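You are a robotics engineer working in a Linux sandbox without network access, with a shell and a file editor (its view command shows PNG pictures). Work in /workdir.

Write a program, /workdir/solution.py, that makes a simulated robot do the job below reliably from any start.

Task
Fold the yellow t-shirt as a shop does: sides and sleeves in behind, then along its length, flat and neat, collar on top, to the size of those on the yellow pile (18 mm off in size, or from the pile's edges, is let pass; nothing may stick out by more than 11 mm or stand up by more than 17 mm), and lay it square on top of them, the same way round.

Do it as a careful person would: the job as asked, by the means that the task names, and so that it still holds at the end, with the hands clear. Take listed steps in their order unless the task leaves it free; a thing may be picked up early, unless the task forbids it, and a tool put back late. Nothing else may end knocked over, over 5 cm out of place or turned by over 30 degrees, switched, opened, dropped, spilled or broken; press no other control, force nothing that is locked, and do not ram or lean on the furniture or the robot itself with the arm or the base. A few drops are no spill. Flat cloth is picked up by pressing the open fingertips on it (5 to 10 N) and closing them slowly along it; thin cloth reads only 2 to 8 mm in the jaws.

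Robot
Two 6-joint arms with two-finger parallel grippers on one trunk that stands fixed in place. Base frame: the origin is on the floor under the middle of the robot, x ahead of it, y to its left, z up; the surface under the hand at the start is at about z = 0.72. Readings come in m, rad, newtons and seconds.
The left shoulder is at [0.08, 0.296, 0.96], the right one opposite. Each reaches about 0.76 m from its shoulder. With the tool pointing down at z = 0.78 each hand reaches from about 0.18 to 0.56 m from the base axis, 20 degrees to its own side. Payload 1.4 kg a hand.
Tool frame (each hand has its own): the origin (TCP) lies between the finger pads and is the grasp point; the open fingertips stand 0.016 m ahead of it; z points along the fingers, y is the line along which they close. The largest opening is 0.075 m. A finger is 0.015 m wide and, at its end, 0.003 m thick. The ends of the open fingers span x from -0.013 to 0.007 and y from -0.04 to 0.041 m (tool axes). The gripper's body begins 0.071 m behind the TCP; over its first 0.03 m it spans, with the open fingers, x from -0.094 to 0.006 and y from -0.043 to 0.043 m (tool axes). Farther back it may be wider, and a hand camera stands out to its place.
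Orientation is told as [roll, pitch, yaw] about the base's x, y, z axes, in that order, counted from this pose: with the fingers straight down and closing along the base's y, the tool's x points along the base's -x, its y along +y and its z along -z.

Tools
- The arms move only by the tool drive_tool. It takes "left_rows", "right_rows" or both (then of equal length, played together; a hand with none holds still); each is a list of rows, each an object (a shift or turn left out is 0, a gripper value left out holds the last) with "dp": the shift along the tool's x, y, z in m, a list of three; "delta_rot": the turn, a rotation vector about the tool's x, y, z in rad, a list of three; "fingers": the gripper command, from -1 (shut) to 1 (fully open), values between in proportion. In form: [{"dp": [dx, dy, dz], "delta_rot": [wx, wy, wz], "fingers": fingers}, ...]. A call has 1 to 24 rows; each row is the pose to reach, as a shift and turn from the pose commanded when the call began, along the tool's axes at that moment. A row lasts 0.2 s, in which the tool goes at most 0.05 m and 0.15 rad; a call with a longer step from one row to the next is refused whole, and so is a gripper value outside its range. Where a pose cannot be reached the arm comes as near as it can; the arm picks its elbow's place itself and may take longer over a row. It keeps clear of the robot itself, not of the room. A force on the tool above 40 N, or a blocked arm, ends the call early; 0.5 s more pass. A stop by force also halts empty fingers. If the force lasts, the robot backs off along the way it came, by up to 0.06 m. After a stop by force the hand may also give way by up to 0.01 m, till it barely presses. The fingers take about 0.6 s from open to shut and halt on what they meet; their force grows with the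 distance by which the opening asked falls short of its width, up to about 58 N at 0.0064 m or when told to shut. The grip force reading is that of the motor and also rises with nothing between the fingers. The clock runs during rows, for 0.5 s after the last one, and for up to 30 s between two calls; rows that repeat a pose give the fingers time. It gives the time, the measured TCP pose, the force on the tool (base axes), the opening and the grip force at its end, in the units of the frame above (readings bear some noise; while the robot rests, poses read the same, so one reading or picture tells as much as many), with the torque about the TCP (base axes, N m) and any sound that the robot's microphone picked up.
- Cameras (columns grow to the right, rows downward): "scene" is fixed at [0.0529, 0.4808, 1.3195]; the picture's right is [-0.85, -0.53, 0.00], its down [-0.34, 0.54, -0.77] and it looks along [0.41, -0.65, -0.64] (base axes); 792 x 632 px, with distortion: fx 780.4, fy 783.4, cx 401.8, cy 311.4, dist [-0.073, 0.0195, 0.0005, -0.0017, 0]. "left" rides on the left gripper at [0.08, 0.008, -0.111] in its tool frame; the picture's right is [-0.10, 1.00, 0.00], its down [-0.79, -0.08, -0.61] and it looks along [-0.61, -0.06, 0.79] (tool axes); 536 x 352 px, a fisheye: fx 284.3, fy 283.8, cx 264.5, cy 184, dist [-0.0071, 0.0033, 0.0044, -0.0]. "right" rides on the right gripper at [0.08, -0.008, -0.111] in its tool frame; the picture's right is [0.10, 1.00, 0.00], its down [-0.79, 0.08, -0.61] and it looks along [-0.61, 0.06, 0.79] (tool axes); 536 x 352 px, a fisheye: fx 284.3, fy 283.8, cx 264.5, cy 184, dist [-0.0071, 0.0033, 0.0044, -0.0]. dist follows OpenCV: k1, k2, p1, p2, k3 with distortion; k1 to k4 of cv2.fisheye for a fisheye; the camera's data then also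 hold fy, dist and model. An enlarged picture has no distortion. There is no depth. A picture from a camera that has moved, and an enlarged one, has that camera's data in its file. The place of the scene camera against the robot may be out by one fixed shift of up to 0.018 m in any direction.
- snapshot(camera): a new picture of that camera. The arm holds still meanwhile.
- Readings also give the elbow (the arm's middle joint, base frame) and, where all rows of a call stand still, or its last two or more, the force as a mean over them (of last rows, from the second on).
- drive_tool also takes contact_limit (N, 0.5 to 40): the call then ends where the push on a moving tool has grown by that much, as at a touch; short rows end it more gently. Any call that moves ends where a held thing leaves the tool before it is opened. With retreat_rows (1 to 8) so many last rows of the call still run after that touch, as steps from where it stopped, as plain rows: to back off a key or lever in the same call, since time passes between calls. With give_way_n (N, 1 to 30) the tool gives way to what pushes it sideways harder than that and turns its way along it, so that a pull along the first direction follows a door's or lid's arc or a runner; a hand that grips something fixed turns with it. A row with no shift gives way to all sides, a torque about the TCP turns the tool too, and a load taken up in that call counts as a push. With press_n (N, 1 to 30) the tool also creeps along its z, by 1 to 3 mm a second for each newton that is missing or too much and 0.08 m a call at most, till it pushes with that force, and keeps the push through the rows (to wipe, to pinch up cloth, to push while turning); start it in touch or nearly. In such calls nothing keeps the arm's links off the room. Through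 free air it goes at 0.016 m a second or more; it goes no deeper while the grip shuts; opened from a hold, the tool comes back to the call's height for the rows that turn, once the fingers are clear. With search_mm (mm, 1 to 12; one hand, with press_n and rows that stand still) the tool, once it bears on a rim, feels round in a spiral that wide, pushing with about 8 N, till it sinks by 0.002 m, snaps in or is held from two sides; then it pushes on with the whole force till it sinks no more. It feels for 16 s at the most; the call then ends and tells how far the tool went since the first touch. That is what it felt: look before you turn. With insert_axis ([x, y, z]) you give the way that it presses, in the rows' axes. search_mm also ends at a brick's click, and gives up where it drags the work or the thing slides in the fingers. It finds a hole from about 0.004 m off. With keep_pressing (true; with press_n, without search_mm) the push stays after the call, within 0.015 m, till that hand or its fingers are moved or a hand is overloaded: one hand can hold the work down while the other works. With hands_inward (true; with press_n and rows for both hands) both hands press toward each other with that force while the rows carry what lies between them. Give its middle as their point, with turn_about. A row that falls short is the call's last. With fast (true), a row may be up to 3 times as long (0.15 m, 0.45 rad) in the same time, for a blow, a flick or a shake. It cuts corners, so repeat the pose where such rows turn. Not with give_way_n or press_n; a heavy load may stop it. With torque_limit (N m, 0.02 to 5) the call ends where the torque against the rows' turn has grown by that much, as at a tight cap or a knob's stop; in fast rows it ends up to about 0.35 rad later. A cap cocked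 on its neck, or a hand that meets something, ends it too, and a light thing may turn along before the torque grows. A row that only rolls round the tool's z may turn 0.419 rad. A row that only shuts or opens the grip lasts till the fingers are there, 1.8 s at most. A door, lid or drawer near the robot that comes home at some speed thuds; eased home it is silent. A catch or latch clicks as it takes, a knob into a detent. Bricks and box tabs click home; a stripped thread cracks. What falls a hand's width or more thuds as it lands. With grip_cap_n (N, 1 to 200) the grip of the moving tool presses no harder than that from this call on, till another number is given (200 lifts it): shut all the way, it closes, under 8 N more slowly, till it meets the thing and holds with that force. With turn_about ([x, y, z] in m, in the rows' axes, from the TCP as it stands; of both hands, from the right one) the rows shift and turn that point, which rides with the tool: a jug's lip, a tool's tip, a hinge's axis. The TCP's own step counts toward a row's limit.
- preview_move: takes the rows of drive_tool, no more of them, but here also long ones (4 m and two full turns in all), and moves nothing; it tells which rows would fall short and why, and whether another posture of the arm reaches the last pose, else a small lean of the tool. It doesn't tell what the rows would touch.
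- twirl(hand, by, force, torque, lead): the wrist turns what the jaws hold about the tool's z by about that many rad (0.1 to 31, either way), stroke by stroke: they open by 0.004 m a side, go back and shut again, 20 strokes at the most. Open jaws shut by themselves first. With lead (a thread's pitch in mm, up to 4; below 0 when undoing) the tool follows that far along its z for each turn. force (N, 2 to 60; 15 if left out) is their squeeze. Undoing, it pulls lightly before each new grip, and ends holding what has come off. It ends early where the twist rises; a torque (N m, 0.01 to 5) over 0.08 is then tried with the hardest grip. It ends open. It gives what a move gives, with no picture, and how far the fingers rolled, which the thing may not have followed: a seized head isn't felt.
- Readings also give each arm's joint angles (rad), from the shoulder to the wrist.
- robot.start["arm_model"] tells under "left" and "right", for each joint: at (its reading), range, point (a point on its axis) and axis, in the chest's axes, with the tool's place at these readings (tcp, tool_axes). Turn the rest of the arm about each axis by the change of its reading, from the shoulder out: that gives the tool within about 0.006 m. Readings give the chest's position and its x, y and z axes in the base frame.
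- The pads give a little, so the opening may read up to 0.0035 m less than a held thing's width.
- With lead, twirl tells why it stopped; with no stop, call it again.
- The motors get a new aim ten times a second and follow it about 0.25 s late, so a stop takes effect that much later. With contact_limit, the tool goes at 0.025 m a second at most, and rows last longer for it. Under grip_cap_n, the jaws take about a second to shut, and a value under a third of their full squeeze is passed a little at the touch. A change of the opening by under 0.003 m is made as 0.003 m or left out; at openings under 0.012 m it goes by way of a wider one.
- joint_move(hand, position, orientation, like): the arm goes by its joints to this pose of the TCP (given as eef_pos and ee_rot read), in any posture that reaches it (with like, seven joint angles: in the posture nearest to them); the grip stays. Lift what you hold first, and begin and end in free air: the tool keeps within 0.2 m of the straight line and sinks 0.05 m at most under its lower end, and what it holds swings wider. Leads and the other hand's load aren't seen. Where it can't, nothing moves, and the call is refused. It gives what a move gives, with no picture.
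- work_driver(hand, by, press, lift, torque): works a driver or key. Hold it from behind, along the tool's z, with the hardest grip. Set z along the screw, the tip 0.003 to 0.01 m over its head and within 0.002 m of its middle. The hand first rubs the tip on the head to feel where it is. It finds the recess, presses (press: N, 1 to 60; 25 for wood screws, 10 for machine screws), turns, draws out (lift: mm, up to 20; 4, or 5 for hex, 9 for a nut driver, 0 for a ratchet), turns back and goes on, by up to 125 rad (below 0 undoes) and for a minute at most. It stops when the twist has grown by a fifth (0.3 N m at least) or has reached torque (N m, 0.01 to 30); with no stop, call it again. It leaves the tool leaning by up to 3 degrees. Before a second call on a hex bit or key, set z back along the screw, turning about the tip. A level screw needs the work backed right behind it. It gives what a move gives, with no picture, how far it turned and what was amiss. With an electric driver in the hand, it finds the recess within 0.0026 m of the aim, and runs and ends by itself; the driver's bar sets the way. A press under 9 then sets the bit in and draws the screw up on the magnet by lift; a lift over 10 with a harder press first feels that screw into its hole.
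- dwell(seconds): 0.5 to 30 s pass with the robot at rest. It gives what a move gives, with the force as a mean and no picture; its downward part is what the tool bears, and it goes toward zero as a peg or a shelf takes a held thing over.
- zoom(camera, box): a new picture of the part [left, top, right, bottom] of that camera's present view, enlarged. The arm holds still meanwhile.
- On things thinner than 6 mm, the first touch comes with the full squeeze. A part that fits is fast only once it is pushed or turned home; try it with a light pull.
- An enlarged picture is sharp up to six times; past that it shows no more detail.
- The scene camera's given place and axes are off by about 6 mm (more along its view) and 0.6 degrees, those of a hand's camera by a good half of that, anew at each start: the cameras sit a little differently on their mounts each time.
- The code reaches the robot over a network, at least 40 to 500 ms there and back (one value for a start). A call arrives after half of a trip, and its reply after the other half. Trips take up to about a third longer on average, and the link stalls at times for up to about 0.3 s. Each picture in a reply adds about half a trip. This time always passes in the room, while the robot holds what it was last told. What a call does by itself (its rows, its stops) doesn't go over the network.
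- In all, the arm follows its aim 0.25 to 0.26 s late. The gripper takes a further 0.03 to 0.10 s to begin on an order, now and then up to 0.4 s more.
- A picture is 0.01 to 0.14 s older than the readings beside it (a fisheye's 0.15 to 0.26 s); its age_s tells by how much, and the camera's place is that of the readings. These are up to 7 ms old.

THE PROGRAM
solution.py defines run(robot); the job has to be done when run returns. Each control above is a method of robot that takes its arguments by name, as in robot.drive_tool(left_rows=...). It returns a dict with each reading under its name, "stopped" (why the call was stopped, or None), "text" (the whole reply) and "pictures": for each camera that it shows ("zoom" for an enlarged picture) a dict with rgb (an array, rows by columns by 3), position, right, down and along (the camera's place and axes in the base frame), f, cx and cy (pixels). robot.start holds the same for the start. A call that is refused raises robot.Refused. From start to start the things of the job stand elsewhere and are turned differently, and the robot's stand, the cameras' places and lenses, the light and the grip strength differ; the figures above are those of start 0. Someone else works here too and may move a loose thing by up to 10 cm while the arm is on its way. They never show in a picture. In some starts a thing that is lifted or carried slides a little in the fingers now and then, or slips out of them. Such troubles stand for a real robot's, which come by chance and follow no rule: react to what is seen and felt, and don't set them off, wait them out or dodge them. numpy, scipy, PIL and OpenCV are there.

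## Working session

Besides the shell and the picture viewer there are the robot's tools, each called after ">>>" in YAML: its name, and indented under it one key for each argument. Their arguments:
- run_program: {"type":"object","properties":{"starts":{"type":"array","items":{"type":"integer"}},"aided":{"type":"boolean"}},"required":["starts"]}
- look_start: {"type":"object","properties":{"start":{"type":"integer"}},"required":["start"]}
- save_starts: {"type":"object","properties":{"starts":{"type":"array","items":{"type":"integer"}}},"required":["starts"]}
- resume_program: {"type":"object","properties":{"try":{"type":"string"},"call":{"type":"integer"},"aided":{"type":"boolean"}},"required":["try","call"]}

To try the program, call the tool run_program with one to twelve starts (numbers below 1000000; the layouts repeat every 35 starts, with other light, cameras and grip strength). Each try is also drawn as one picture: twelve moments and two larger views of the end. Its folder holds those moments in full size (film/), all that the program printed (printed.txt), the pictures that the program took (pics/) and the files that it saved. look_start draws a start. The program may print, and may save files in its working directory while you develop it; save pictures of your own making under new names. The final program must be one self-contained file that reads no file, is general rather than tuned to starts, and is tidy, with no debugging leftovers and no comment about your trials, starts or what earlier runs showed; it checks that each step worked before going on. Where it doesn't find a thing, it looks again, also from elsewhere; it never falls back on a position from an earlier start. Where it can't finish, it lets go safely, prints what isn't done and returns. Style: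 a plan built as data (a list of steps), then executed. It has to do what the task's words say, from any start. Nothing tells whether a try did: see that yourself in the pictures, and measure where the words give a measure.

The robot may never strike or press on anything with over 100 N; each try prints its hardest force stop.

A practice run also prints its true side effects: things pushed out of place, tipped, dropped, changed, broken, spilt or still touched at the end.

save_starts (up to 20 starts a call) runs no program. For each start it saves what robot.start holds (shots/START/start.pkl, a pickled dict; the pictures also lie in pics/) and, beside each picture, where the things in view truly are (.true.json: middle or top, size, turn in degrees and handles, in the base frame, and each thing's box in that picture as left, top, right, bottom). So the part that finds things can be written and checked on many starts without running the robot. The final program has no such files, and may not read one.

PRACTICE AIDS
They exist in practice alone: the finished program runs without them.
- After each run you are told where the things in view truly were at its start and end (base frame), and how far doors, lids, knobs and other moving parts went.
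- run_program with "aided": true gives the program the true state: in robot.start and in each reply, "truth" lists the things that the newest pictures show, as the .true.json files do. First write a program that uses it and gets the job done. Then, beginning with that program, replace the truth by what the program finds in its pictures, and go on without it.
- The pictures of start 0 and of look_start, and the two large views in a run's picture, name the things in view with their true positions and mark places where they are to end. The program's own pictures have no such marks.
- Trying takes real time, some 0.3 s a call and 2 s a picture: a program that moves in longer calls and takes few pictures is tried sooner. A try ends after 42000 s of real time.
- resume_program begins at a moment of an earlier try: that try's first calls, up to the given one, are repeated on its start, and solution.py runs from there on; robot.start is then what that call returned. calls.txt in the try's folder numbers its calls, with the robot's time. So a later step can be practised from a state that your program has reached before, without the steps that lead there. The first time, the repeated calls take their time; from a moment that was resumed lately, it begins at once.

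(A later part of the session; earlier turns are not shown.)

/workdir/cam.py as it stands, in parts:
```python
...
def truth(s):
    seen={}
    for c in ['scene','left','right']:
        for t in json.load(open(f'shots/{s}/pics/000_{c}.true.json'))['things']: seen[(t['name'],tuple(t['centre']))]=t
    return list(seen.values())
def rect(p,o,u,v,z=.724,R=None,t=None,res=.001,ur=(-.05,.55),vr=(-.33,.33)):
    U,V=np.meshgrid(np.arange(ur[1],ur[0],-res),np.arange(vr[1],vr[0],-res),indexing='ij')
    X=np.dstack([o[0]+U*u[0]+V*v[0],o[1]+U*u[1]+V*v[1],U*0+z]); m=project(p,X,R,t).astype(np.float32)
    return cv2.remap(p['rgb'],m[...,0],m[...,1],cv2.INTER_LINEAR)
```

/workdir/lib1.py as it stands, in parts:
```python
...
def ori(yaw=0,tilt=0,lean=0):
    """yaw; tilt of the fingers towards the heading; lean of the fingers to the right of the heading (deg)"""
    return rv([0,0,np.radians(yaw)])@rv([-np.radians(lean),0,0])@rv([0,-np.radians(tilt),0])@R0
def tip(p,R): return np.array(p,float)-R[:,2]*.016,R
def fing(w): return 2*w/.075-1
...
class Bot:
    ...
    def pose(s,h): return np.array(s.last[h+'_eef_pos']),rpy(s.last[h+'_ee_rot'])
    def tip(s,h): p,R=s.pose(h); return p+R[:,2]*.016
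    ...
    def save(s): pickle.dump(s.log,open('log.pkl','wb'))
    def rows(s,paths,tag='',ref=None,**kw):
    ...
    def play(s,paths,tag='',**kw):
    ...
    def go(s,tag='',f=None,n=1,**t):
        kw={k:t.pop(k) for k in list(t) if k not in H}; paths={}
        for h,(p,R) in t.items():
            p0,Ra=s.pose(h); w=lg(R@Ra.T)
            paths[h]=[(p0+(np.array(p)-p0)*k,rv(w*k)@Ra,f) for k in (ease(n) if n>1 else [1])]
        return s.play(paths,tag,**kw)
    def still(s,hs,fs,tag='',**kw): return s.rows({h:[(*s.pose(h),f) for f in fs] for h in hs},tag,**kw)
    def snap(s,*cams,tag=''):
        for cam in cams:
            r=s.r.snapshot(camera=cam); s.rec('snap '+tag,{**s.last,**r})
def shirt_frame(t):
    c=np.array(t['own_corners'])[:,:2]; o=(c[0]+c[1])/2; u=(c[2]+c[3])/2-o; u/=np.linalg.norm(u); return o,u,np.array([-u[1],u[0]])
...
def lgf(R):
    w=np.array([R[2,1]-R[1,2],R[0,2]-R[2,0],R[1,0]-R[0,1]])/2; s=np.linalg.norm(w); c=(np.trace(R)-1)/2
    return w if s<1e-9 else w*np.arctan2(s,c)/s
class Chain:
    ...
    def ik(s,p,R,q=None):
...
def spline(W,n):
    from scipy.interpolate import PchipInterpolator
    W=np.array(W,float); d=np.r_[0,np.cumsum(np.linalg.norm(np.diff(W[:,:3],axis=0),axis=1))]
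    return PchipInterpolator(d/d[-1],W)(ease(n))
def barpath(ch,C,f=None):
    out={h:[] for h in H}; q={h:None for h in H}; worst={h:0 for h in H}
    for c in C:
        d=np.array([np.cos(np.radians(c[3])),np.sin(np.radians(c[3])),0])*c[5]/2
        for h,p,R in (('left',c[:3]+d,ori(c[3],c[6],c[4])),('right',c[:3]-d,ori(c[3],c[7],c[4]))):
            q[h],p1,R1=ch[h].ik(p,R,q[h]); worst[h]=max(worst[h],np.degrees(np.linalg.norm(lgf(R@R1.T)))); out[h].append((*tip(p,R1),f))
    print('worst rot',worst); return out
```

```bash
cd /workdir; paste runs/006_start5/calls.txt runs/006_start19/calls.txt runs/006_start23/calls.txt | head -31; python3 - <<'E'
from cam import *
L=pickle.load(open('runs/006_start5/log.pkl','rb'))
o=np.array([.33,-.235]);u=np.array([np.cos(1.26),np.sin(1.26)]);v=np.array([-u[1],u[0]])
ims=[rect(list(r['pictures'].values())[0],o,u,v,z=.732,vr=(-.2,.2)) for r in L[-3:]]
ims.append(rect(L[-1]['pictures']['right'],np.array([.328,-.399]),np.array([np.cos(.244),np.sin(.244)]),np.array([-np.sin(.244),np.cos(.244)]),z=.782,ur=(-.3,.3),vr=(-.2,.2)))
for im in ims:
    for k in range(0,600,50): cv2.line(im,(0,k),(8,k),(255,0,0))
    for k in range(0,400,50): cv2.line(im,(k,0),(k,8),(255,0,0))
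cv2.imwrite('v/m.jpg',np.hstack([i[:600,:400] for i in ims])[:,:,::-1])
E
```

```text
1 1.8 s drive_tool	1 2.0 s drive_tool	1 2.0 s drive_tool
2 3.5 s drive_tool	2 3.6 s drive_tool	2 3.6 s drive_tool
3 3.6 s snapshot	3 3.7 s snapshot	3 3.9 s snapshot
4 3.8 s snapshot	4 3.8 s snapshot	4 4.2 s snapshot
5 4.0 s snapshot	5 3.9 s snapshot	5 4.6 s snapshot
6 5.0 s drive_tool	6 4.7 s drive_tool	6 5.6 s drive_tool
7 6.8 s drive_tool	7 6.5 s drive_tool	7 7.5 s drive_tool
8 17.1 s drive_tool	8 10.1 s drive_tool	8 9.9 s drive_tool
9 17.2 s snapshot	9 10.1 s snapshot	9 10.1 s snapshot
10 17.4 s snapshot	10 10.2 s snapshot	10 10.5 s snapshot
11 20.0 s drive_tool	11 11.0 s drive_tool	11 11.6 s drive_tool
12 20.1 s snapshot	12 11.1 s snapshot	12 11.8 s snapshot
13 20.3 s snapshot	13 11.2 s snapshot	13 12.2 s snapshot
14 24.3 s drive_tool	14 15.6 s drive_tool	14 16.9 s drive_tool
15 24.4 s snapshot	15 15.7 s snapshot	15 17.1 s snapshot
16 24.6 s snapshot	16 15.8 s snapshot	16 17.5 s snapshot
17 24.9 s snapshot	17 15.9 s snapshot	17 17.9 s snapshot
18 28.0 s drive_tool	18 18.9 s drive_tool	18 21.2 s drive_tool
19 28.1 s snapshot	19 19.0 s snapshot	19 21.4 s snapshot
20 28.4 s snapshot	20 19.1 s snapshot	20 21.8 s snapshot
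21 28.6 s snapshot	21 19.2 s snapshot	21 22.1 s snapshot
22 31.3 s drive_tool	22 21.9 s drive_tool	22 25.0 s drive_tool
23 31.5 s snapshot	23 21.9 s snapshot	23 25.3 s snapshot
24 31.7 s snapshot	24 22.0 s snapshot	24 25.7 s snapshot
25 31.9 s snapshot	25 22.1 s snapshot	25 26.1 s snapshot
26 33.3 s drive_tool	26 27.9 s drive_tool	26 27.5 s drive_tool
27 34.3 s drive_tool	27 28.9 s drive_tool	27 28.7 s drive_tool
28 37.2 s drive_tool	28 31.7 s drive_tool	28 31.6 s drive_tool
29 37.3 s snapshot	29 31.8 s snapshot	29 31.9 s snapshot
30 37.6 s snapshot	30 31.9 s snapshot	30 32.3 s snapshot
31 37.8 s snapshot	31 32.0 s snapshot	31 32.6 s snapshot
```

View /workdir/v/m.jpg

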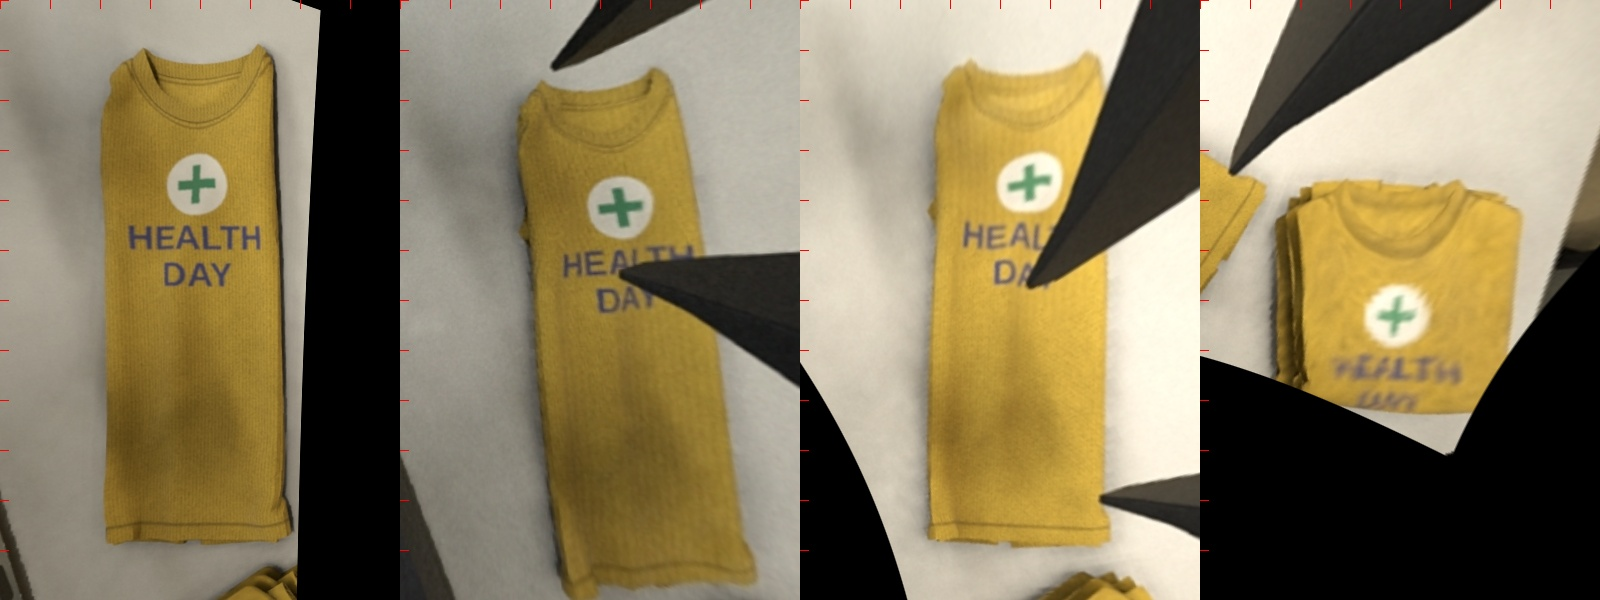

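>>> save_starts:
  starts: [40,75,110,145,180,215,250,285,320,355,390]

```text
shots/40: start.pkl, pics/000_scene.true.json, pics/000_right.true.json, pics/000_left.true.json
shots/75: start.pkl, pics/000_scene.true.json, pics/000_right.true.json, pics/000_left.true.json
shots/110: start.pkl, pics/000_scene.true.json, pics/000_right.true.json, pics/000_left.true.json
shots/145: start.pkl, pics/000_scene.true.json, pics/000_right.true.json, pics/000_left.true.json
shots/180: start.pkl, pics/000_scene.true.json, pics/000_right.true.json, pics/000_left.true.json
shots/215: start.pkl, pics/000_scene.true.json, pics/000_right.true.json, pics/000_left.true.json
shots/250: start.pkl, pics/000_scene.true.json, pics/000_right.true.json, pics/000_left.true.json
shots/285: start.pkl, pics/000_scene.true.json, pics/000_right.true.json, pics/000_left.true.json
shots/320: start.pkl, pics/000_scene.true.json, pics/000_right.true.json, pics/000_left.true.json
shots/355: start.pkl, pics/000_scene.true.json, pics/000_right.true.json, pics/000_left.true.json
shots/390: start.pkl, pics/000_scene.true.json, pics/000_right.true.json, pics/000_left.true.json
```

```bash
cd /workdir; python3 -c "
import pickle
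from cam import truth
for s in [5,40,75,110,145,180,215,250,285,320,355,390]:
    d=pickle.load(open(f'shots/{s}/start.pkl','rb'));p=d['pictures']['scene'];print(s,p['position'],p['along'],d['left_eef_pos'],d['right_eef_pos'],[t['centre'] for t in truth(s)][:3])
"
cat > e4.py <<'E'
VAR={}
def armpath(ch,h,C):
    out=[];q=None;worst=0
    for c in C:
        R=ori(*c[3:6]); q,p1,R1=ch[h].ik(c[:3],R,q); worst=max(worst,np.degrees(np.linalg.norm(lgf(R@R1.T)))); out.append((*tip(c[:3],R1),None))
    print('worst',worst); return {h:out}
def shut(b,hs,op,n=6,press=5):
    P={h:[(b.pose(h)[0]+[0,0,.0003*(i%2)+.0002],b.pose(h)[1],f) for i,f in enumerate(list(np.linspace(fing(op),-1,n+1)[1:])+[-1])] for h in hs}
    b.rows(P,'close',press_n=press)
def plan(start,t,V):
    ch={h:Chain(start['arm_model'][h]) for h in H}; cy=.05; ua=.045; ub=.44; op=V['op']
    o,u,v=shirt_frame(t); psi=np.degrees(np.arctan2(u[1],u[0]))
    a=o+u*ua+v*.118; bb=o+u*ub+v*.118; m=(a+bb)/2; sp=ub-ua
    for tl in range(0,45,3):
        R=ori(psi,tl); q,p1,R1=ch['left'].ik(np.r_[bb,.75],R)
        if np.linalg.norm(lgf(R@R1.T))<.01: break
    hd=76; n=np.array([np.sin(np.radians(hd)),-np.cos(np.radians(hd))]); c0=np.array([.355,cy]); ridge=op/2-.003; Ht=.407-ridge
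    def W(s,h,lean): return [*(c0+n*s),.722+h,hd,lean,sp,8,0]
    lift=spline([[*m,.725,psi,0,sp,tl,-12],[m[0]+.005,m[1]-.03,.82,psi+8,5,sp,tl,-8],[(m[0]+c0[0])/2,(m[1]+cy)/2-.03,.98,(psi+hd)/2,22,sp,tl/2+8,8],W(0,Ht+.04,40)],18)
    lay1=spline([W(0,Ht+.04,40),W(.03,Ht-.01,38),W(.19,Ht-.17,25)],10)
    e=V['e']
    lay2=spline([W(.19,Ht-.17,25),W(e+.115,.13,22),W(e+.022,.045,22),W(e,.015,22)],11)
    return ch,a,bb,psi,tl,[barpath(ch,c) for c in (lift,lay1,lay2)],n
def run(robot):
    b=Bot(robot); t=[x for x in robot.start['truth'] if 'neck' in x][0]
    V=VAR[int(robot.start['pictures']['left']['rgb'].sum())]; print(V); op=V['op']
    ch,a,bb,psi,tl,P,n=plan(robot.start,t,V)
    RL,RR=ori(psi,tl),ori(psi,-12)
    b.go('a',left=tip([bb[0]-.05,bb[1]+.03,.85],RL),right=tip([a[0]+.03,a[1]-.08,.85],RR),f=fing(op))
    b.go('b',left=tip([*bb,.745],RL),right=tip([*a,.745],RR),n=5)
    b.go('c',left=tip([*bb,.732],RL),right=tip([*a,.732],RR))
    b.still(H,[fing(op)]*6,'press',press_n=5)
    shut(b,H,op)
    b.snap('left','right')
    b.play(P[0],'lift'); b.snap('scene','left','right')
    b.play(P[1],'lay1'); b.snap('scene','left','right')
    b.play(P[2],'lay2'); b.snap('scene')
    b.play({h:[(b.pose(h)[0]+np.r_[-n*k*.02,k*.06+.0005],b.pose(h)[1],fing(.04)) for k in (0,.02,.04,.4,1)] for h in H},'open')
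    b.go('up',left=([.3,.25,.98],ori()),right=([.3,-.05,.98],ori()),f=1)
    b.snap('scene','left','right')
    T=b.log[-1]['truth']+b.log[-2]['truth']+b.log[-3]['truth']+robot.start['truth']
    t=[x for x in T if 'neck' in x][0]; pile=max((x for x in T if x['name'].startswith('folded')),key=lambda x:x['centre'][2]); print(t)
    o=np.array(t['own_corners'])[:2,:2].mean(0); u=np.array(t['neck'][:2])-o; u/=np.linalg.norm(u); hd=np.degrees(np.arctan2(u[1],u[0]))
    m=o+u*.245; R=ori(hd-90); op=V['op3']
    b.go('a',right=tip([*m,.76],R),n=6,f=fing(op)); b.go('c',right=tip([*m,.738],R)); b.snap('right')
    b.still(['right'],[fing(op)]*6,'press',press_n=V['F'])
    shut(b,['right'],op,press=V['F']); b.snap('right','left','scene')
    pp=pile['yaw']+90; d=np.array([np.cos(np.radians(pp)),np.sin(np.radians(pp))]); c=np.array(pile['centre'][:2]); ridge=op/2-.01
    b.play(armpath(ch,'right',spline([[*m,.73,hd-90,0,0],[*m,.85,hd-90,0,0]],5)),'lift'); b.snap('right','left','scene')
    b.play(armpath(ch,'right',spline([[*m,.85,hd-90,0,0],[*m,1.03,hd-90,10,-10]],6)),'lift'); b.snap('right','left','scene')
    def W(s,h,lean): return [*(c+d*s),.782+h,pp-90,0,-lean]
    b.play(armpath(ch,'right',spline([[*m,1.03,hd-90,10,-10],W(.125,.27,25)],12)),'carry'); b.snap('right','scene')
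    b.play(armpath(ch,'right',spline([W(.125,.27,25),W(.11,.215,25),W(.0,.12,18)],8)),'lay'); b.snap('right','scene')
    b.play(armpath(ch,'right',spline([W(0,.12,18),W(-.075+ridge,.05,10),W(-.12+ridge,.02,V['lean'])],7)),'lay'); b.snap('right','scene')
    b.play({'right':[(b.pose('right')[0]+np.r_[-d*k*.01,k*.08+.0005],b.pose('right')[1],fing(.06)) for k in (0,.02,.04,.06,.4,1)]},'open')
    b.go('up',right=([c[0]-.08,c[1],.95],ori(pp)),f=1); b.snap('right','scene')
    b.go('up',right=([c[0]-.05,c[1]+.12,.9],ori(pp-50))); b.snap('right')
    b.save()
E
cat > mkvar.py <<'E'
import pickle
def keyed(d): return 'VAR='+repr({int(pickle.load(open(f'shots/{s}/start.pkl','rb'))['pictures']['left']['rgb'].sum()):v for s,v in d.items()})
E
python3 - <<'E'
from mkvar import keyed
V={5:dict(op=.06,e=-.035,op3=.075,F=5,lean=10),40:dict(op=.06,e=-.02,op3=.055,F=5,lean=10),75:dict(op=.045,e=-.035,op3=.04,F=5,lean=10),110:dict(op=.075,e=-.035,op3=.075,F=8,lean=0),145:dict(op=.06,e=-.05,op3=.06,F=8,lean=20),180:dict(op=.045,e=-.05,op3=.05,F=3,lean=0)}
open('solution.py','w').write(open('lib1.py').read()+open('e4.py').read().replace('VAR={}',keyed(V)))
E
python3 -c "import solution"
```

```text
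5 [ 0.6908 -0.1322  1.3844] [-0.6068  0.2197 -0.7639] [0.373, 0.1925, 0.9589] [0.3703, -0.1374, 0.9327] [[0.42, -0.006, 0.722], [0.328, -0.399, 0.772], [0.34, -0.393, 0.751]]
40 [0.5578 0.4838 1.2576] [-0.3721 -0.7432 -0.556 ] [0.2994, 0.1485, 0.9672] [0.3126, -0.1177, 0.99] [[0.42, -0.006, 0.722], [0.328, -0.399, 0.772], [0.34, -0.393, 0.751]]
75 [0.6699 0.198  1.3986] [-0.5592 -0.3188 -0.7653] [0.3498, 0.1859, 0.9322] [0.3086, -0.1274, 0.9618] [[0.42, -0.006, 0.722], [0.328, -0.399, 0.772], [0.364, 0.464, 0.749]]
110 [0.5117 0.4069 1.3542] [-0.3131 -0.6359 -0.7054] [0.3132, 0.118, 0.9705] [0.3168, -0.1056, 0.9328] [[0.42, -0.006, 0.722], [0.328, -0.399, 0.772], [0.34, -0.393, 0.751]]
145 [ 0.559  -0.3638  1.3526] [-0.3844  0.5814 -0.7171] [0.3709, 0.1397, 0.9323] [0.309, -0.1261, 0.9936] [[0.42, -0.006, 0.722], [0.328, -0.399, 0.772], [0.34, -0.393, 0.751]]
180 [0.3145 0.4813 1.276 ] [-0.0132 -0.8092 -0.5874] [0.2592, 0.0892, 1.0003] [0.3783, -0.1784, 0.9325] [[0.42, -0.006, 0.722], [0.328, -0.399, 0.772], [0.34, -0.393, 0.751]]
215 [0.3397 0.4423 1.3339] [-0.0519 -0.7335 -0.6777] [0.2604, 0.0851, 0.9964] [0.3658, -0.149, 0.9325] [[0.42, -0.006, 0.722], [0.328, -0.399, 0.772], [0.34, -0.393, 0.751]]
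250 [0.5986 0.3088 1.3759] [-0.4305 -0.4824 -0.7629] [0.3177, 0.1045, 0.953] [0.3168, -0.1063, 0.9603] [[0.42, -0.006, 0.722], [0.328, -0.399, 0.772], [0.34, -0.393, 0.751]]
285 [ 0.532  -0.5026  1.2273] [-0.3389  0.7855 -0.5178] [0.3687, 0.1451, 0.9321] [0.2961, -0.1543, 0.9871] [[0.42, -0.006, 0.722], [0.328, -0.399, 0.772], [0.34, -0.393, 0.751]]
320 [0.3478 0.43   1.3456] [-0.0645 -0.7125 -0.6987] [0.2578, 0.0932, 1.012] [0.3623, -0.1577, 0.9324] [[0.42, -0.006, 0.722], [0.328, -0.399, 0.772], [0.34, -0.393, 0.751]]
355 [0.1625 0.5071 1.2475] [ 0.2254 -0.8327 -0.5058] [0.2569, 0.0949, 1.0012] [0.3103, -0.1242, 0.9991] [[0.42, -0.006, 0.722], [0.328, -0.399, 0.772], [0.34, -0.393, 0.751]]
390 [ 0.2078 -0.4636  1.3211] [ 0.1555  0.7639 -0.6264] [0.3186, 0.1021, 0.9326] [0.2585, -0.0892, 1.0036] [[0.42, -0.006, 0.722], [0.328, -0.399, 0.772], [0.34, -0.393, 0.751]]
```

>>> run_program:
  starts: [5,40,75,110,145,180]
  aided: true

```text
start 5: the program ran to its end; ended at 62 s after 53 calls; force stops 0; side effects: none; picture: runs/008_start5/film.png
truly, at the start (base frame, m): yellow t-shirt middle [0.42, -0.006, 0.722], its own corners (two of the hem, then the upper outer ends) [[0.163, 0.18, 0.722], [0.158, -0.185, 0.723], [0.543, -0.282, 0.723], [0.551, 0.266, 0.723]], the middle of its top edge [0.644, -0.01, 0.722], 100% lying open; folded yellow t-shirt middle [0.328, -0.399, 0.772], turned -76.0 degrees; folded yellow t-shirt middle [0.34, -0.393, 0.751], turned -75.0 degrees; folded yellow t-shirt middle [0.333, -0.389, 0.73], turned -78.0 degrees; red tape gun middle [0.364, 0.464, 0.749], turned 10.0 degrees
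truly, at the end (base frame, m): yellow t-shirt middle [0.396, 0.004, 0.723], its own corners (two of the hem, then the upper outer ends) [[0.139, 0.151, 0.722], [0.133, -0.165, 0.721], [0.518, -0.268, 0.722], [0.511, 0.273, 0.722]], the middle of its top edge [0.619, 0.005, 0.722], 99% lying open; folded yellow t-shirt middle [0.328, -0.399, 0.772], turned -76.0 degrees; folded yellow t-shirt middle [0.34, -0.393, 0.751], turned -75.0 degrees; folded yellow t-shirt middle [0.333, -0.389, 0.73], turned -78.0 degrees; red tape gun middle [0.364, 0.464, 0.749], turned 10.0 degrees
truly, parts that move: brown carton right wall turns from 90 (shut) to 0 (open) degrees: 2 at the start, 2 to 2 on the way, 2 at the end
1] F [-4.2, -3.5, -2.3] open 0.075 0.1
{'name': 'yellow t-shirt', 'centre': [0.396, 0.004, 0.723], 'corners': [[0.133, -0.165, 0.721], [0.518, -0.268, 0.722], [0.511, 0.273, 0.722], [0.139, 0.151, 0.722]], 'top_z': 0.741, 'own_corners': [[0.139, 0.151, 0.722], [0.133, -0.165, 0.721], [0.518, -0.268, 0.722], [0.511, 0.273, 0.722]], 'lies_open': 0.99, 'neck': [0.619, 0.005, 0.722]}
a t=32.0 real=389 
     right tip [ 0.3733 -0.0052  0.7814] err [-7.6 -4.4 21.4] rerr [ 0.3 -0.1  9. ] F [0.1, 0.1, 0.9] open 0.075 0.0
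    >> right hand out of reach, approached as far as the arm can: row 11 (row 11: joint 6 at its end (1 is at the shoulder); short by 0.01 m and 0.07 rad)
c t=32.9 real=391 
     right tip [ 0.3742 -0.0067  0.7777] err [-6.6 -5.9 39.7] rerr [0.4 0.3 8.6] F [-1.1, -0.7, 1.7] open 0.075 0.0
    >> right hand out of reach, approached as far as the arm can: row 1 (row 1: joint 6 at its end (1 is at the shoulder); short by 0.019 m and 0.07 rad)
press t=35.0 real=399 
     right tip [ 0.3743 -0.0065  0.7654] err [  0.1   0.2 -12.3] rerr [ 0.1  0.  -0. ] F [-0.3, 0.0, 0.3] open 0.075 0.0
close t=38.2 real=407 
     right tip [ 0.374  -0.0063  0.7521] err [ -0.3   0.2 -13.5] rerr [-0.1  0.1  0.1] F [0.8, 0.1, 0.7] open 0.0 43.8
worst 10.847028816915374
lift t=40.6 real=417 
     right tip [ 3.822e-01 -2.000e-04  8.480e-01] err [ 1.3  0.8 -2. ] rerr [-0.3  0.  -0.2] F [0.5, 1.2, -2.6] open 0.0 43.6
worst 17.93641039627792
lift t=43.5 real=427 
     right tip [ 0.379  -0.002   1.0293] err [-1.9 -1.1 -0.6] rerr [ 0.3  0.3 -0. ] F [-0.3, 0.0, -1.2] open 0.0 44.5
worst 16.738002176617346
carry t=48.0 real=441 
     right tip [ 0.4497 -0.3702  1.0542] err [ 0.4 -1.4  2.2] rerr [-0.1 -0.3  0. ] F [-4.6, 2.3, -2.7] open 0.0 43.7
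worst 0.0080642083162215
lay t=50.8 real=450 
     right tip [ 0.3273 -0.3973  0.9012] err [-0.8  1.6 -0.8] rerr [ 0.3 -0.3 -0.2] F [2.3, -2.0, 0.0] open 0.0 43.8
worst 0.006330378224210168
lay t=53.3 real=458 
     right tip [ 0.2389 -0.4217  0.802 ] err [ 0.7 -0.4  0. ] rerr [-0.1  0.3  0.1] F [1.2, -0.9, -0.9] open 0.0 43.8
open t=56.2 real=467 
     right tip [ 0.2277 -0.4237  0.8822] err [-1.5  0.5 -0.3] rerr [-0.2 -0.1  0.2] F [-0.4, 0.9, -1.2] open 0.0598 0.0
up t=59.1 real=474 
     right tip [ 0.2502 -0.4006  0.934 ] err [ 2.1 -1.6  0. ] rerr [-0.1 -0.3 -0.4] F [1.6, -0.8, -0.3] open 0.0748 0.0
up t=61.4 real=483 
     right tip [ 0.2766 -0.278   0.8859] err [-1.3  0.9  1.9] rerr [0.3 0.3 0.5] F [-1.8, -1.1, 0.5] open 0.0748 0.1

start 40: the program ran to its end; ended at 70 s after 53 calls; force stops 0; side effects: none; picture: runs/008_start40/film.png
truly, at the start (base frame, m): yellow t-shirt middle [0.42, -0.006, 0.722], its own corners (two of the hem, then the upper outer ends) [[0.163, 0.18, 0.722], [0.158, -0.185, 0.723], [0.543, -0.282, 0.723], [0.551, 0.266, 0.723]], the middle of its top edge [0.644, -0.01, 0.722], 100% lying open; folded yellow t-shirt middle [0.328, -0.399, 0.772], turned -76.0 degrees; folded yellow t-shirt middle [0.34, -0.393, 0.751], turned -75.0 degrees; folded yellow t-shirt middle [0.333, -0.389, 0.73], turned -78.0 degrees; red tape gun middle [0.364, 0.464, 0.749], turned 10.0 degrees
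truly, at the end (base frame, m): yellow t-shirt middle [0.372, -0.114, 0.744], its own corners (two of the hem, then the upper outer ends) [[0.335, -0.21, 0.722], [0.41, -0.189, 0.722], [0.367, -0.181, 0.722], [0.27, -0.082, 0.737]], the middle of its top edge [0.258, -0.064, 0.721], 19% lying open; folded yellow t-shirt middle [0.328, -0.399, 0.772], turned -76.0 degrees; folded yellow t-shirt middle [0.34, -0.393, 0.751], turned -75.0 degrees; folded yellow t-shirt middle [0.333, -0.389, 0.73], turned -78.0 degrees; red tape gun middle [0.364, 0.464, 0.749], turned 10.0 degrees
truly, parts that move: brown carton right wall turns from 90 (shut) to 0 (open) degrees: 2 at the start, 2 to 2 on the way, 2 at the end
r [ 0.8 -0.4  2.2] rerr [ 0.2 -0.3  0.3] F [3.1, 4.1, 0.8] open 0.075 0.0
{'name': 'yellow t-shirt', 'centre': [0.372, -0.114, 0.744], 'corners': [[0.486, -0.175, 0.729], [0.45, -0.057, 0.746], [0.302, -0.023, 0.722], [0.271, -0.2, 0.729]], 'top_z': 0.79, 'own_corners': [[0.335, -0.21, 0.722], [0.41, -0.189, 0.722], [0.367, -0.181, 0.722], [0.27, -0.082, 0.737]], 'lies_open': 0.19, 'neck': [0.258, -0.064, 0.721]}
a t=34.1 real=628 
     right tip [ 0.2143 -0.0124  0.7596] err [-0.1 -0.1 -0.4] rerr [ 0.2 -0.1 -0.6] F [0.0, 0.1, 1.1] open 0.0551 0.1
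c t=35.1 real=630 
     right tip [ 0.2125 -0.0133  0.7388] err [-1.8 -0.8  0.8] rerr [-0.3  0.2  0.1] F [-1.9, -3.0, 1.3] open 0.0551 0.0
press t=36.6 real=634 
     right tip [ 0.2127 -0.0133  0.738 ] err [ 0.2  0.  -0.8] rerr [0. 0. 0.] F [-1.2, -2.1, 1.7] open 0.0551 0.0
    >> right hand out of reach, approached as far as the arm can: row 1 (row 1: the arm would meet the robot's body; short by 0.0 m and 0.0 rad)
close t=39.4 real=640 
     right tip [ 0.213  -0.013   0.7367] err [ 0.2  0.3 -1.5] rerr [ 0.1 -0.2  0.1] F [0.3, -0.4, 0.9] open 0.01 0.1
    >> right hand out of reach, approached as far as the arm can: row 5 (row 5: the arm would meet the robot's body; short by 0.0 m and 0.0 rad)
worst 0.004562282145008636
lift t=42.7 real=650 
     right tip [ 0.2139 -0.0121  0.8498] err [-0.5  0.4 -0.2] rerr [-0.3  0.1  0.3] F [0.8, 0.7, -0.9] open 0.01 0.1
worst 0.007561752509765223
lift t=46.5 real=662 
     right tip [ 0.2144 -0.0122  1.0298] err [-0.   0.2 -0.2] rerr [ 0.2 -0.2 -0.1] F [-0.4, 0.3, -1.1] open 0.01 0.0
worst 0.007509671685933974
carry t=52.7 real=679 
     right tip [ 0.449  -0.3704  1.051 ] err [-0.2 -1.7 -1. ] rerr [0.1 0.  0.3] F [-5.3, 2.1, -3.2] open 0.01 0.1
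worst 0.008066800515826244
lay t=56.2 real=692 
     right tip [ 0.3282 -0.3975  0.9037] err [0.2 1.5 1.7] rerr [ 0.2 -0.  -0.5] F [2.2, -0.5, 0.6] open 0.01 0.1
worst 0.0067386234663553085
lay t=59.4 real=701 
     right tip [ 0.2296 -0.4248  0.8022] err [ 1.1 -0.8  0.2] rerr [-0.5  0.1 -0.1] F [1.0, 0.2, 0.4] open 0.01 0.0
open t=62.9 real=710 
     right tip [ 0.2176 -0.4274  0.8814] err [-2.2 -0.3 -1.3] rerr [0.4 0.2 0.2] F [0.8, -0.2, -1.1] open 0.0604 0.1
up t=65.9 real=716 
     right tip [ 0.2481 -0.399   0.9337] err [ 0.   0.  -0.3] rerr [-0.1 -0.2 -0.2] F [-2.2, -0.3, -2.1] open 0.075 0.0
up t=68.9 real=725 
     right tip [ 0.2784 -0.2793  0.8867] err [ 0.4 -0.3  2.7] rerr [0.  0.  0.1] F [-2.4, -0.2, 0.2] open 0.075 0.0

start 75: the program ran to its end; ended at 49 s after 53 calls; force stops 0; side effects: none; picture: runs/008_start75/film.png
truly, at the start (base frame, m): yellow t-shirt middle [0.42, -0.006, 0.722], its own corners (two of the hem, then the upper outer ends) [[0.163, 0.18, 0.722], [0.158, -0.185, 0.723], [0.543, -0.282, 0.723], [0.551, 0.266, 0.723]], the middle of its top edge [0.644, -0.01, 0.722], 100% lying open; folded yellow t-shirt middle [0.328, -0.399, 0.772], turned -76.0 degrees; red tape gun middle [0.364, 0.464, 0.749], turned 10.0 degrees; folded yellow t-shirt middle [0.34, -0.393, 0.751], turned -75.0 degrees; folded yellow t-shirt middle [0.333, -0.389, 0.73], turned -78.0 degrees
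truly, at the end (base frame, m): yellow t-shirt middle [0.366, -0.133, 0.744], its own corners (two of the hem, then the upper outer ends) [[0.322, -0.196, 0.747], [0.367, -0.144, 0.753], [0.371, -0.204, 0.721], [0.326, -0.2, 0.721]], the middle of its top edge [0.273, -0.068, 0.722], 17% lying open; folded yellow t-shirt middle [0.328, -0.399, 0.772], turned -76.0 degrees; folded yellow t-shirt middle [0.34, -0.393, 0.751], turned -75.0 degrees; folded yellow t-shirt middle [0.333, -0.389, 0.73], turned -78.0 degrees; red tape gun middle [0.364, 0.464, 0.749], turned 10.0 degrees
truly, parts that move: brown carton right wall turns from 90 (shut) to 0 (open) degrees: 2 at the start, 2 to 2 on the way, 2 at the end; brown carton right top flap turns from 90 (shut) to 0 (open) degrees: -0 at the start, -0 to -0 on the way, -0 at the end
rr [-0.8 -0.5  1.5] rerr [ 0.  -0.3  0.3] F [-3.2, -2.9, -2.3] open 0.0749 0.1
{'name': 'yellow t-shirt', 'centre': [0.366, -0.133, 0.744], 'corners': [[0.272, -0.196, 0.736], [0.447, -0.189, 0.746], [0.45, -0.086, 0.754], [0.252, -0.034, 0.722]], 'top_z': 0.79, 'own_corners': [[0.322, -0.196, 0.747], [0.367, -0.144, 0.753], [0.371, -0.204, 0.721], [0.326, -0.2, 0.721]], 'lies_open': 0.17, 'neck': [0.273, -0.068, 0.722]}
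a t=25.1 real=473 
     right tip [0.2052 0.0321 0.7604] err [1.3 1.4 0.4] rerr [ 0.2  0.1 -0.5] F [-0.8, -0.3, 1.2] open 0.04 0.1
c t=25.9 real=475 
     right tip [0.2043 0.0308 0.7387] err [0.4 0.1 0.7] rerr [ 0.2  0.1 -0.1] F [0.7, -0.8, 1.0] open 0.04 0.0
press t=26.7 real=478 
     right tip [0.2042 0.0307 0.7387] err [-0.1 -0.1  0. ] rerr [0. 0. 0.] F [-0.4, -0.5, 2.2] open 0.04 0.1
    >> right hand out of reach, approached as far as the arm can: row 1 (row 1: the arm would meet the robot's body; short by 0.0 m and 0.0 rad)
close t=28.5 real=482 
     right tip [0.2039 0.0296 0.7369] err [-0.3 -1.  -2. ] rerr [-0.2 -0.1  0.1] F [0.5, 0.0, 0.9] open 0.0058 0.2
    >> right hand out of reach, approached as far as the arm can: row 5 (row 5: the arm would meet the robot's body; short by 0.0 m and 0.0 rad)
worst 0.006707880619283805
lift t=30.3 real=490 
     right tip [0.2042 0.0308 0.8486] err [ 0.3  0.3 -1.4] rerr [-0.2  0.1  0.1] F [-0.1, -0.7, -2.0] open 0.0058 0.0
worst 0.008154828453984268
lift t=32.7 real=499 
     right tip [0.2041 0.0313 1.0292] err [ 0.2  0.7 -0.8] rerr [-0.1  0.2  0.1] F [-1.9, -0.9, -1.7] open 0.0058 0.0
worst 0.009268141931930882
carry t=37.1 real=512 
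     right tip [ 0.448  -0.3688  1.0537] err [-1.3 -0.1  1.7] rerr [ 0.1 -0.1  0.2] F [1.9, -1.3, 0.9] open 0.0058 0.2
worst 0.008044363395931335
lay t=39.5 real=520 
     right tip [ 0.3289 -0.3986  0.9027] err [0.9 0.4 0.7] rerr [ 0.  -0.2 -0.3] F [2.5, -0.7, 0.9] open 0.0058 0.1
worst 0.005707817462493754
lay t=41.6 real=527 
     right tip [ 0.2217 -0.4265  0.8018] err [ 0.4 -0.8 -0.2] rerr [-0.3  0.1 -0.2] F [0.9, -0.2, 1.2] open 0.0058 0.0
open t=44.1 real=535 
     right tip [ 0.2102 -0.429   0.8808] err [-1.7 -0.1 -1.5] rerr [ 0.   0.2 -0.1] F [1.0, 0.2, -1.5] open 0.0601 0.1
up t=46.9 real=540 
     right tip [ 0.2487 -0.399   0.9354] err [ 0.6 -0.1  1.4] rerr [ 0.3 -0.2  0.1] F [-1.6, 0.8, -0.9] open 0.0749 0.1
up t=49.0 real=549 
     right tip [ 0.2764 -0.2795  0.8849] err [-1.6 -0.5  0.9] rerr [-0.1 -0.1  0.4] F [0.0, -0.5, 1.1] open 0.0749 0.0

start 110: the program ran to its end; ended at 76 s after 54 calls; force stops 0; side effects: none; picture: runs/008_start110/film.png
truly, at the start (base frame, m): yellow t-shirt middle [0.42, -0.006, 0.722], its own corners (two of the hem, then the upper outer ends) [[0.163, 0.18, 0.722], [0.158, -0.185, 0.723], [0.543, -0.282, 0.723], [0.551, 0.266, 0.723]], the middle of its top edge [0.644, -0.01, 0.722], 100% lying open; folded yellow t-shirt middle [0.328, -0.399, 0.772], turned -76.0 degrees; folded yellow t-shirt middle [0.34, -0.393, 0.751], turned -75.0 degrees; folded yellow t-shirt middle [0.333, -0.389, 0.73], turned -78.0 degrees; red tape gun middle [0.364, 0.464, 0.749], turned 10.0 degrees
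truly, at the end (base frame, m): yellow t-shirt middle [0.352, -0.379, 0.791], its own corners (two of the hem, then the upper outer ends) [[0.42, -0.234, 0.724], [0.505, -0.308, 0.728], [0.448, -0.48, 0.795], [0.35, -0.32, 0.791]], the middle of its top edge [0.328, -0.388, 0.814], 28% lying open; folded yellow t-shirt middle [0.328, -0.399, 0.772], turned -76.0 degrees; folded yellow t-shirt middle [0.34, -0.393, 0.751], turned -75.0 degrees; folded yellow t-shirt middle [0.333, -0.389, 0.73], turned -78.0 degrees; red tape gun middle [0.364, 0.464, 0.749], turned 10.0 degrees
truly, parts that move: brown carton right wall turns from 90 (shut) to 0 (open) degrees: 2 at the start, 2 to 2 on the way, 2 at the end
0.5 -3.8 -3.4] rerr [-0.5 -0.   0.1] F [1.4, 0.7, -3.1] open 0.0398 0.1
up t=33.2 real=604 
     left tip [0.2969 0.2518 0.9611] err [-3.1  2.  -2.9] rerr [-0.6 -0.1  0.4] F [-2.5, 0.7, -1.6] open 0.075 0.0
     right tip [ 0.3019 -0.0498  0.9653] err [1.9 0.  1.3] rerr [ 0.6  0.1 -0.1] F [-3.4, -2.1, -1.8] open 0.0747 0.0
{'name': 'yellow t-shirt', 'centre': [0.34, -0.071, 0.731], 'corners': [[0.487, -0.269, 0.723], [0.52, 0.078, 0.724], [0.27, 0.135, 0.722], [0.162, -0.188, 0.725]], 'top_z': 0.776, 'own_corners': [[0.189, -0.132, 0.721], [0.204, -0.056, 0.722], [0.496, -0.261, 0.722], [0.282, 0.138, 0.721]], 'lies_open': 0.58, 'neck': [0.537, 0.024, 0.722]}
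a t=37.4 real=617 
     right tip [ 0.4241 -0.0145  0.7613] err [-3.9 -0.7  1.3] rerr [-0.   0.1  0.2] F [-6.3, -2.2, 1.3] open 0.0747 0.1
c t=38.4 real=623 
     right tip [ 0.4296 -0.0126  0.7378] err [ 1.6  1.2 -0.2] rerr [-0.   0.  -0.1] F [0.3, 1.2, 1.3] open 0.0747 0.0
press t=40.7 real=660 
     right tip [ 0.4284 -0.0116  0.7227] err [ -1.1   0.9 -15.1] rerr [ 0.4  0.4 -0.1] F [-3.5, -3.0, 7.0] open 0.0747 0.0
close t=49.2 real=978 
     right tip [ 0.4235 -0.0092  0.7221] err [-4.4  2.2 -0.8] rerr [0.8 1.7 0.3] F [2.2, 0.0, 12.0] open 0.0079 29.7
worst 0.0106143738347072
lift t=52.1 real=1066 
     right tip [ 0.4279 -0.0153  0.8415] err [-0.5 -1.2 -8.5] rerr [-1.2 -1.4 -0.2] F [-0.8, -0.3, -2.5] open 0.0077 28.3
worst 7.304796442060648
lift t=55.6 real=1164 
     right tip [ 0.4249 -0.0123  1.0277] err [-3.1  1.6 -2.3] rerr [-0.5 -0.1  0.2] F [-4.0, -3.1, -3.5] open 0.0075 27.3
worst 6.6070046917762255
carry t=60.2 real=1269 
     right tip [ 0.4487 -0.3684  1.0512] err [-0.5  0.4 -0.8] rerr [-0.   0.2 -0.5] F [-1.5, 0.9, -1.9] open 0.0075 27.3
worst 0.008036416131068971
lay t=63.3 real=1353 
     right tip [ 0.3332 -0.3993  0.9037] err [ 5.1 -0.4  1.7] rerr [ 0.4 -0.4  0.2] F [2.2, 0.0, -0.2] open 0.0075 27.5
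worst 0.004203225840539084
lay t=66.2 real=1435 
     right tip [ 0.2428 -0.4192  0.8006] err [ 4.1  2.1 -1.4] rerr [ 0.4 -1.7 -0.2] F [3.7, -1.7, 0.8] open 0.0075 27.4
open t=69.5 real=1517 
     right tip [ 0.2307 -0.4225  0.8792] err [-2.  -0.8 -1.9] rerr [-0.4  1.5 -0.1] F [0.7, 0.5, -1.2] open 0.0595 0.1
up t=72.5 real=1523 
     right tip [ 0.2469 -0.3997  0.9359] err [-1.1 -0.7  1.9] rerr [ 0.1 -0.1  0.2] F [-1.1, -0.6, 1.2] open 0.075 0.1
up t=75.3 real=1531 
     right tip [ 0.2769 -0.2776  0.8853] err [-1.1  1.4  1.3] rerr [-0.1 -0.1  0.1] F [-2.6, -0.9, -0.5] open 0.075 0.2

start 145: the program ran to its end; ended at 62 s after 53 calls; force stops 0; side effects: none; picture: runs/008_start145/film.png
truly, at the start (base frame, m): yellow t-shirt middle [0.42, -0.006, 0.722], its own corners (two of the hem, then the upper outer ends) [[0.163, 0.18, 0.722], [0.158, -0.185, 0.723], [0.543, -0.282, 0.723], [0.551, 0.266, 0.723]], the middle of its top edge [0.644, -0.01, 0.722], 100% lying open; folded yellow t-shirt middle [0.328, -0.399, 0.772], turned -76.0 degrees; folded yellow t-shirt middle [0.34, -0.393, 0.751], turned -75.0 degrees; red tape gun middle [0.364, 0.464, 0.749], turned 10.0 degrees; folded yellow t-shirt middle [0.333, -0.389, 0.73], turned -78.0 degrees
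truly, at the end (base frame, m): yellow t-shirt middle [0.37, -0.384, 0.798], its own corners (two of the hem, then the upper outer ends) [[0.379, -0.256, 0.744], [0.377, -0.389, 0.783], [0.413, -0.456, 0.786], [0.479, -0.284, 0.722]], the middle of its top edge [0.437, -0.417, 0.796], 26% lying open; folded yellow t-shirt middle [0.328, -0.399, 0.772], turned -76.0 degrees; folded yellow t-shirt middle [0.34, -0.393, 0.751], turned -75.0 degrees; folded yellow t-shirt middle [0.333, -0.389, 0.73], turned -78.0 degrees; red tape gun middle [0.364, 0.464, 0.749], turned 10.0 degrees
truly, parts that move: brown carton right wall turns from 90 (shut) to 0 (open) degrees: 2 at the start, 2 to 2 on the way, 2 at the end; brown carton right top flap turns from 90 (shut) to 0 (open) degrees: -0 at the start, -0 to -0 on the way, -0 at the end; brown carton right bottom flap turns from 90 (shut) to 0 (open) degrees: -0 at the start, -0 to -0 on the way, -0 at the end
 0.7984] err [-1.2  0.9  0.1] rerr [-0.1  0.3 -0.4] F [0.1, -0.7, -1.3] open 0.0402 0.0
up t=25.4 real=343 
     left tip [0.2992 0.2499 0.9633] err [-0.8 -0.1 -0.7] rerr [-0.1 -0.1 -0.1] F [-2.3, 0.3, -2.0] open 0.075 0.0
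     right tip [ 0.2998 -0.0501  0.9639] err [-0.2  0.  -0.1] rerr [-0.4 -0.2  0.1] F [-2.9, -2.7, -2.5] open 0.075 0.0
{'name': 'yellow t-shirt', 'centre': [0.39, -0.028, 0.727], 'corners': [[0.505, -0.273, 0.723], [0.625, 0.068, 0.722], [0.422, 0.226, 0.723], [0.13, -0.158, 0.721]], 'top_z': 0.763, 'own_corners': [[0.161, -0.017, 0.725], [0.13, -0.158, 0.721], [0.515, -0.267, 0.722], [0.435, 0.224, 0.722]], 'lies_open': 0.76, 'neck': [0.615, 0.007, 0.722]}
a t=29.1 real=356 
     right tip [ 0.3859 -0.0375  0.7612] err [0.1 1.6 1.2] rerr [ 0.2 -0.4  0.1] F [-3.4, -1.5, 1.6] open 0.06 0.2
c t=30.0 real=359 
     right tip [ 0.3862 -0.0379  0.7387] err [0.5 1.3 0.7] rerr [-0.   0.1  0.1] F [0.4, 0.9, 1.4] open 0.06 0.0
press t=32.0 real=383 
     right tip [ 0.3863 -0.0376  0.7223] err [  0.2   0.2 -16.4] rerr [0.3 0.1 0. ] F [-3.2, -2.0, 10.0] open 0.0598 0.1
close t=39.1 real=516 
     right tip [ 0.391  -0.0321  0.721 ] err [ 4.5  5.1 -1.5] rerr [ 1.5 -0.6 -0.5] F [0.9, 0.2, 10.4] open 0.0039 17.0
worst 0.00953397240868301
lift t=41.4 real=560 
     right tip [ 0.3829 -0.0424  0.8427] err [-2.6 -2.7 -7.3] rerr [-1.7  0.8  0.2] F [-0.5, -0.4, -1.8] open 0.0039 16.8
worst 5.679249319506751
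lift t=44.3 real=606 
     right tip [ 0.3832 -0.0388  1.0303] err [-2.4  0.4  0.3] rerr [-0.2  0.3 -0. ] F [5.3, 2.4, 2.1] open 0.0037 16.2
worst 4.82572761840866
carry t=48.4 real=661 
     right tip [ 0.4503 -0.3697  1.0521] err [ 1.1 -0.9  0.1] rerr [-0.2  0.2 -0.1] F [-1.7, 1.8, -3.0] open 0.0037 16.5
worst 0.00806357392260452
lay t=51.1 real=715 
     right tip [ 0.3301 -0.3966  0.9016] err [ 1.9  2.3 -0.5] rerr [ 0.5 -0.8 -0.1] F [2.4, -1.0, 0.7] open 0.0037 16.5
worst 0.0066952278796391365
lay t=53.6 real=820 
     right tip [ 0.2317 -0.4244  0.8023] err [ 0.7 -1.2  0.3] rerr [-0.1  0.1  0. ] F [0.2, 0.8, -0.2] open 0.0037 16.4
open t=56.5 real=919 
     right tip [ 0.2209 -0.4263  0.8821] err [-1.1  0.5 -0.6] rerr [-0.1  0.   0.2] F [-0.9, 1.3, -1.0] open 0.0597 0.0
up t=59.5 real=926 
     right tip [ 0.2485 -0.399   0.9344] err [ 0.5 -0.1  0.4] rerr [ 0.2  0.2 -0.2] F [-2.5, 1.5, -1.0] open 0.0747 0.2
up t=61.8 real=936 
     right tip [ 0.277  -0.279   0.8842] err [-1.   0.   0.2] rerr [-0.1 -0.1  0.2] F [-1.7, -0.7, -0.3] open 0.0747 0.2

start 180: the program ran to its end; ended at 58 s after 53 calls; force stops 0; side effects: none; picture: runs/008_start180/film.png
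truly, at the start (base frame, m): yellow t-shirt middle [0.42, -0.006, 0.722], its own corners (two of the hem, then the upper outer ends) [[0.163, 0.18, 0.722], [0.158, -0.185, 0.723], [0.543, -0.282, 0.723], [0.551, 0.266, 0.723]], the middle of its top edge [0.644, -0.01, 0.722], 100% lying open; folded yellow t-shirt middle [0.328, -0.399, 0.772], turned -76.0 degrees; folded yellow t-shirt middle [0.34, -0.393, 0.751], turned -75.0 degrees; folded yellow t-shirt middle [0.333, -0.389, 0.73], turned -78.0 degrees
truly, at the end (base frame, m): yellow t-shirt middle [0.36, -0.144, 0.745], its own corners (two of the hem, then the upper outer ends) [[0.315, -0.19, 0.745], [0.412, -0.161, 0.732], [0.452, -0.205, 0.721], [0.352, -0.181, 0.721]], the middle of its top edge [0.293, -0.001, 0.732], 19% lying open; folded yellow t-shirt middle [0.328, -0.399, 0.772], turned -76.0 degrees; folded yellow t-shirt middle [0.34, -0.393, 0.751], turned -75.0 degrees; folded yellow t-shirt middle [0.333, -0.389, 0.73], turned -78.0 degrees; red tape gun middle [0.364, 0.464, 0.749], turned 10.0 degrees
truly, parts that move: brown carton right wall turns from 90 (shut) to 0 (open) degrees: 2 at the start, 2 to 2 on the way, 2 at the end; brown carton right top flap turns from 90 (shut) to 0 (open) degrees: -0 at the start, -0 to -0 on the way, -0 at the end; brown carton right bottom flap turns from 90 (shut) to 0 (open) degrees: -0 at the start, -0 to -0 on the way, -0 at the end
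    right tip [ 0.2394 -0.1241  0.8005] err [-4.8  0.9 -0.1] rerr [ 0.1  1.  -0. ] F [1.2, 0.9, -2.3] open 0.0403 0.0
up t=26.8 real=542 
     left tip [0.3012 0.2485 0.9649] err [ 1.2 -1.5  0.9] rerr [-0.   0.1  0.1] F [-3.7, 1.0, -0.5] open 0.0749 0.1
     right tip [ 0.3    -0.0521  0.9614] err [-0.1 -2.1 -2.6] rerr [ 0.  -0.4  0.4] F [-3.3, -3.0, -1.3] open 0.0749 0.1
{'name': 'yellow t-shirt', 'centre': [0.36, -0.144, 0.745], 'corners': [[0.453, -0.218, 0.722], [0.453, -0.108, 0.732], [0.279, -0.008, 0.731], [0.264, -0.195, 0.733]], 'top_z': 0.809, 'own_corners': [[0.315, -0.19, 0.745], [0.412, -0.161, 0.732], [0.452, -0.205, 0.721], [0.352, -0.181, 0.721]], 'lies_open': 0.19, 'neck': [0.293, -0.001, 0.732]}
a t=29.6 real=552 
     right tip [0.2713 0.0516 0.7633] err [-0.4 -0.2  3.3] rerr [ 0.4  0.  -0.6] F [1.5, 1.9, -0.9] open 0.0502 0.0
c t=30.4 real=554 
     right tip [0.2696 0.0514 0.7387] err [-2.  -0.2  0.7] rerr [-0.3  0.2 -0.1] F [-1.7, -3.0, 1.4] open 0.0502 0.1
press t=32.4 real=559 
     right tip [0.2696 0.0518 0.731 ] err [ 0.   0.4 -7.7] rerr [-0.1  0.1  0.1] F [0.1, 1.3, -0.3] open 0.0502 0.0
close t=34.8 real=565 
     right tip [0.2699 0.0517 0.7277] err [ 0.3 -0.1 -3.5] rerr [0. 0. 0.] F [0.7, 0.3, 0.7] open 0.0 43.1
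worst 0.009938017452002184
lift t=37.0 real=573 
     right tip [0.2703 0.0504 0.8489] err [-1.4 -1.3 -1.1] rerr [ 0.1 -0.1  0. ] F [1.0, 1.6, -1.9] open 0.0 43.8
worst 0.2659055307754173
lift t=39.8 real=584 
     right tip [0.2734 0.0537 1.0296] err [ 1.7  2.1 -0.4] rerr [-0.1 -0.2  0.2] F [-3.8, -5.7, -3.9] open 0.0 43.4
worst 0.011408558818886623
carry t=44.7 real=599 
     right tip [ 0.448 -0.369  1.053] err [-1.2 -0.3  1. ] rerr [-0.1  0.3  0.3] F [1.8, -2.1, 1.2] open 0.0 43.3
worst 0.008065594789979542
lay t=47.4 real=608 
     right tip [ 0.3295 -0.3989  0.9008] err [ 1.4 -0.  -1.2] rerr [ 0.5 -0.2 -0.3] F [3.5, -1.0, -0.9] open 0.0 43.6
worst 0.003954234219905716
lay t=49.8 real=616 
     right tip [ 0.2269 -0.4243  0.8027] err [0.8 0.2 0.7] rerr [-0.3 -0.1 -0.1] F [2.5, -0.1, -1.5] open 0.0 43.6
open t=52.6 real=624 
     right tip [ 0.2167 -0.4256  0.8798] err [-0.5  1.  -3.4] rerr [0.2 0.2 0.3] F [0.8, 1.0, -1.8] open 0.0601 0.0
up t=55.4 real=629 
     right tip [ 0.2472 -0.4011  0.936 ] err [-0.8 -2.   2. ] rerr [-0.3 -0.1 -0.5] F [0.3, -0.5, -1.6] open 0.0749 0.0
up t=57.6 real=636 
     right tip [ 0.2783 -0.2801  0.8861] err [ 0.2 -1.1  2.1] rerr [ 0.1 -0.3  0.5] F [-0.2, -1.0, 1.4] open 0.0749 0.1
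```

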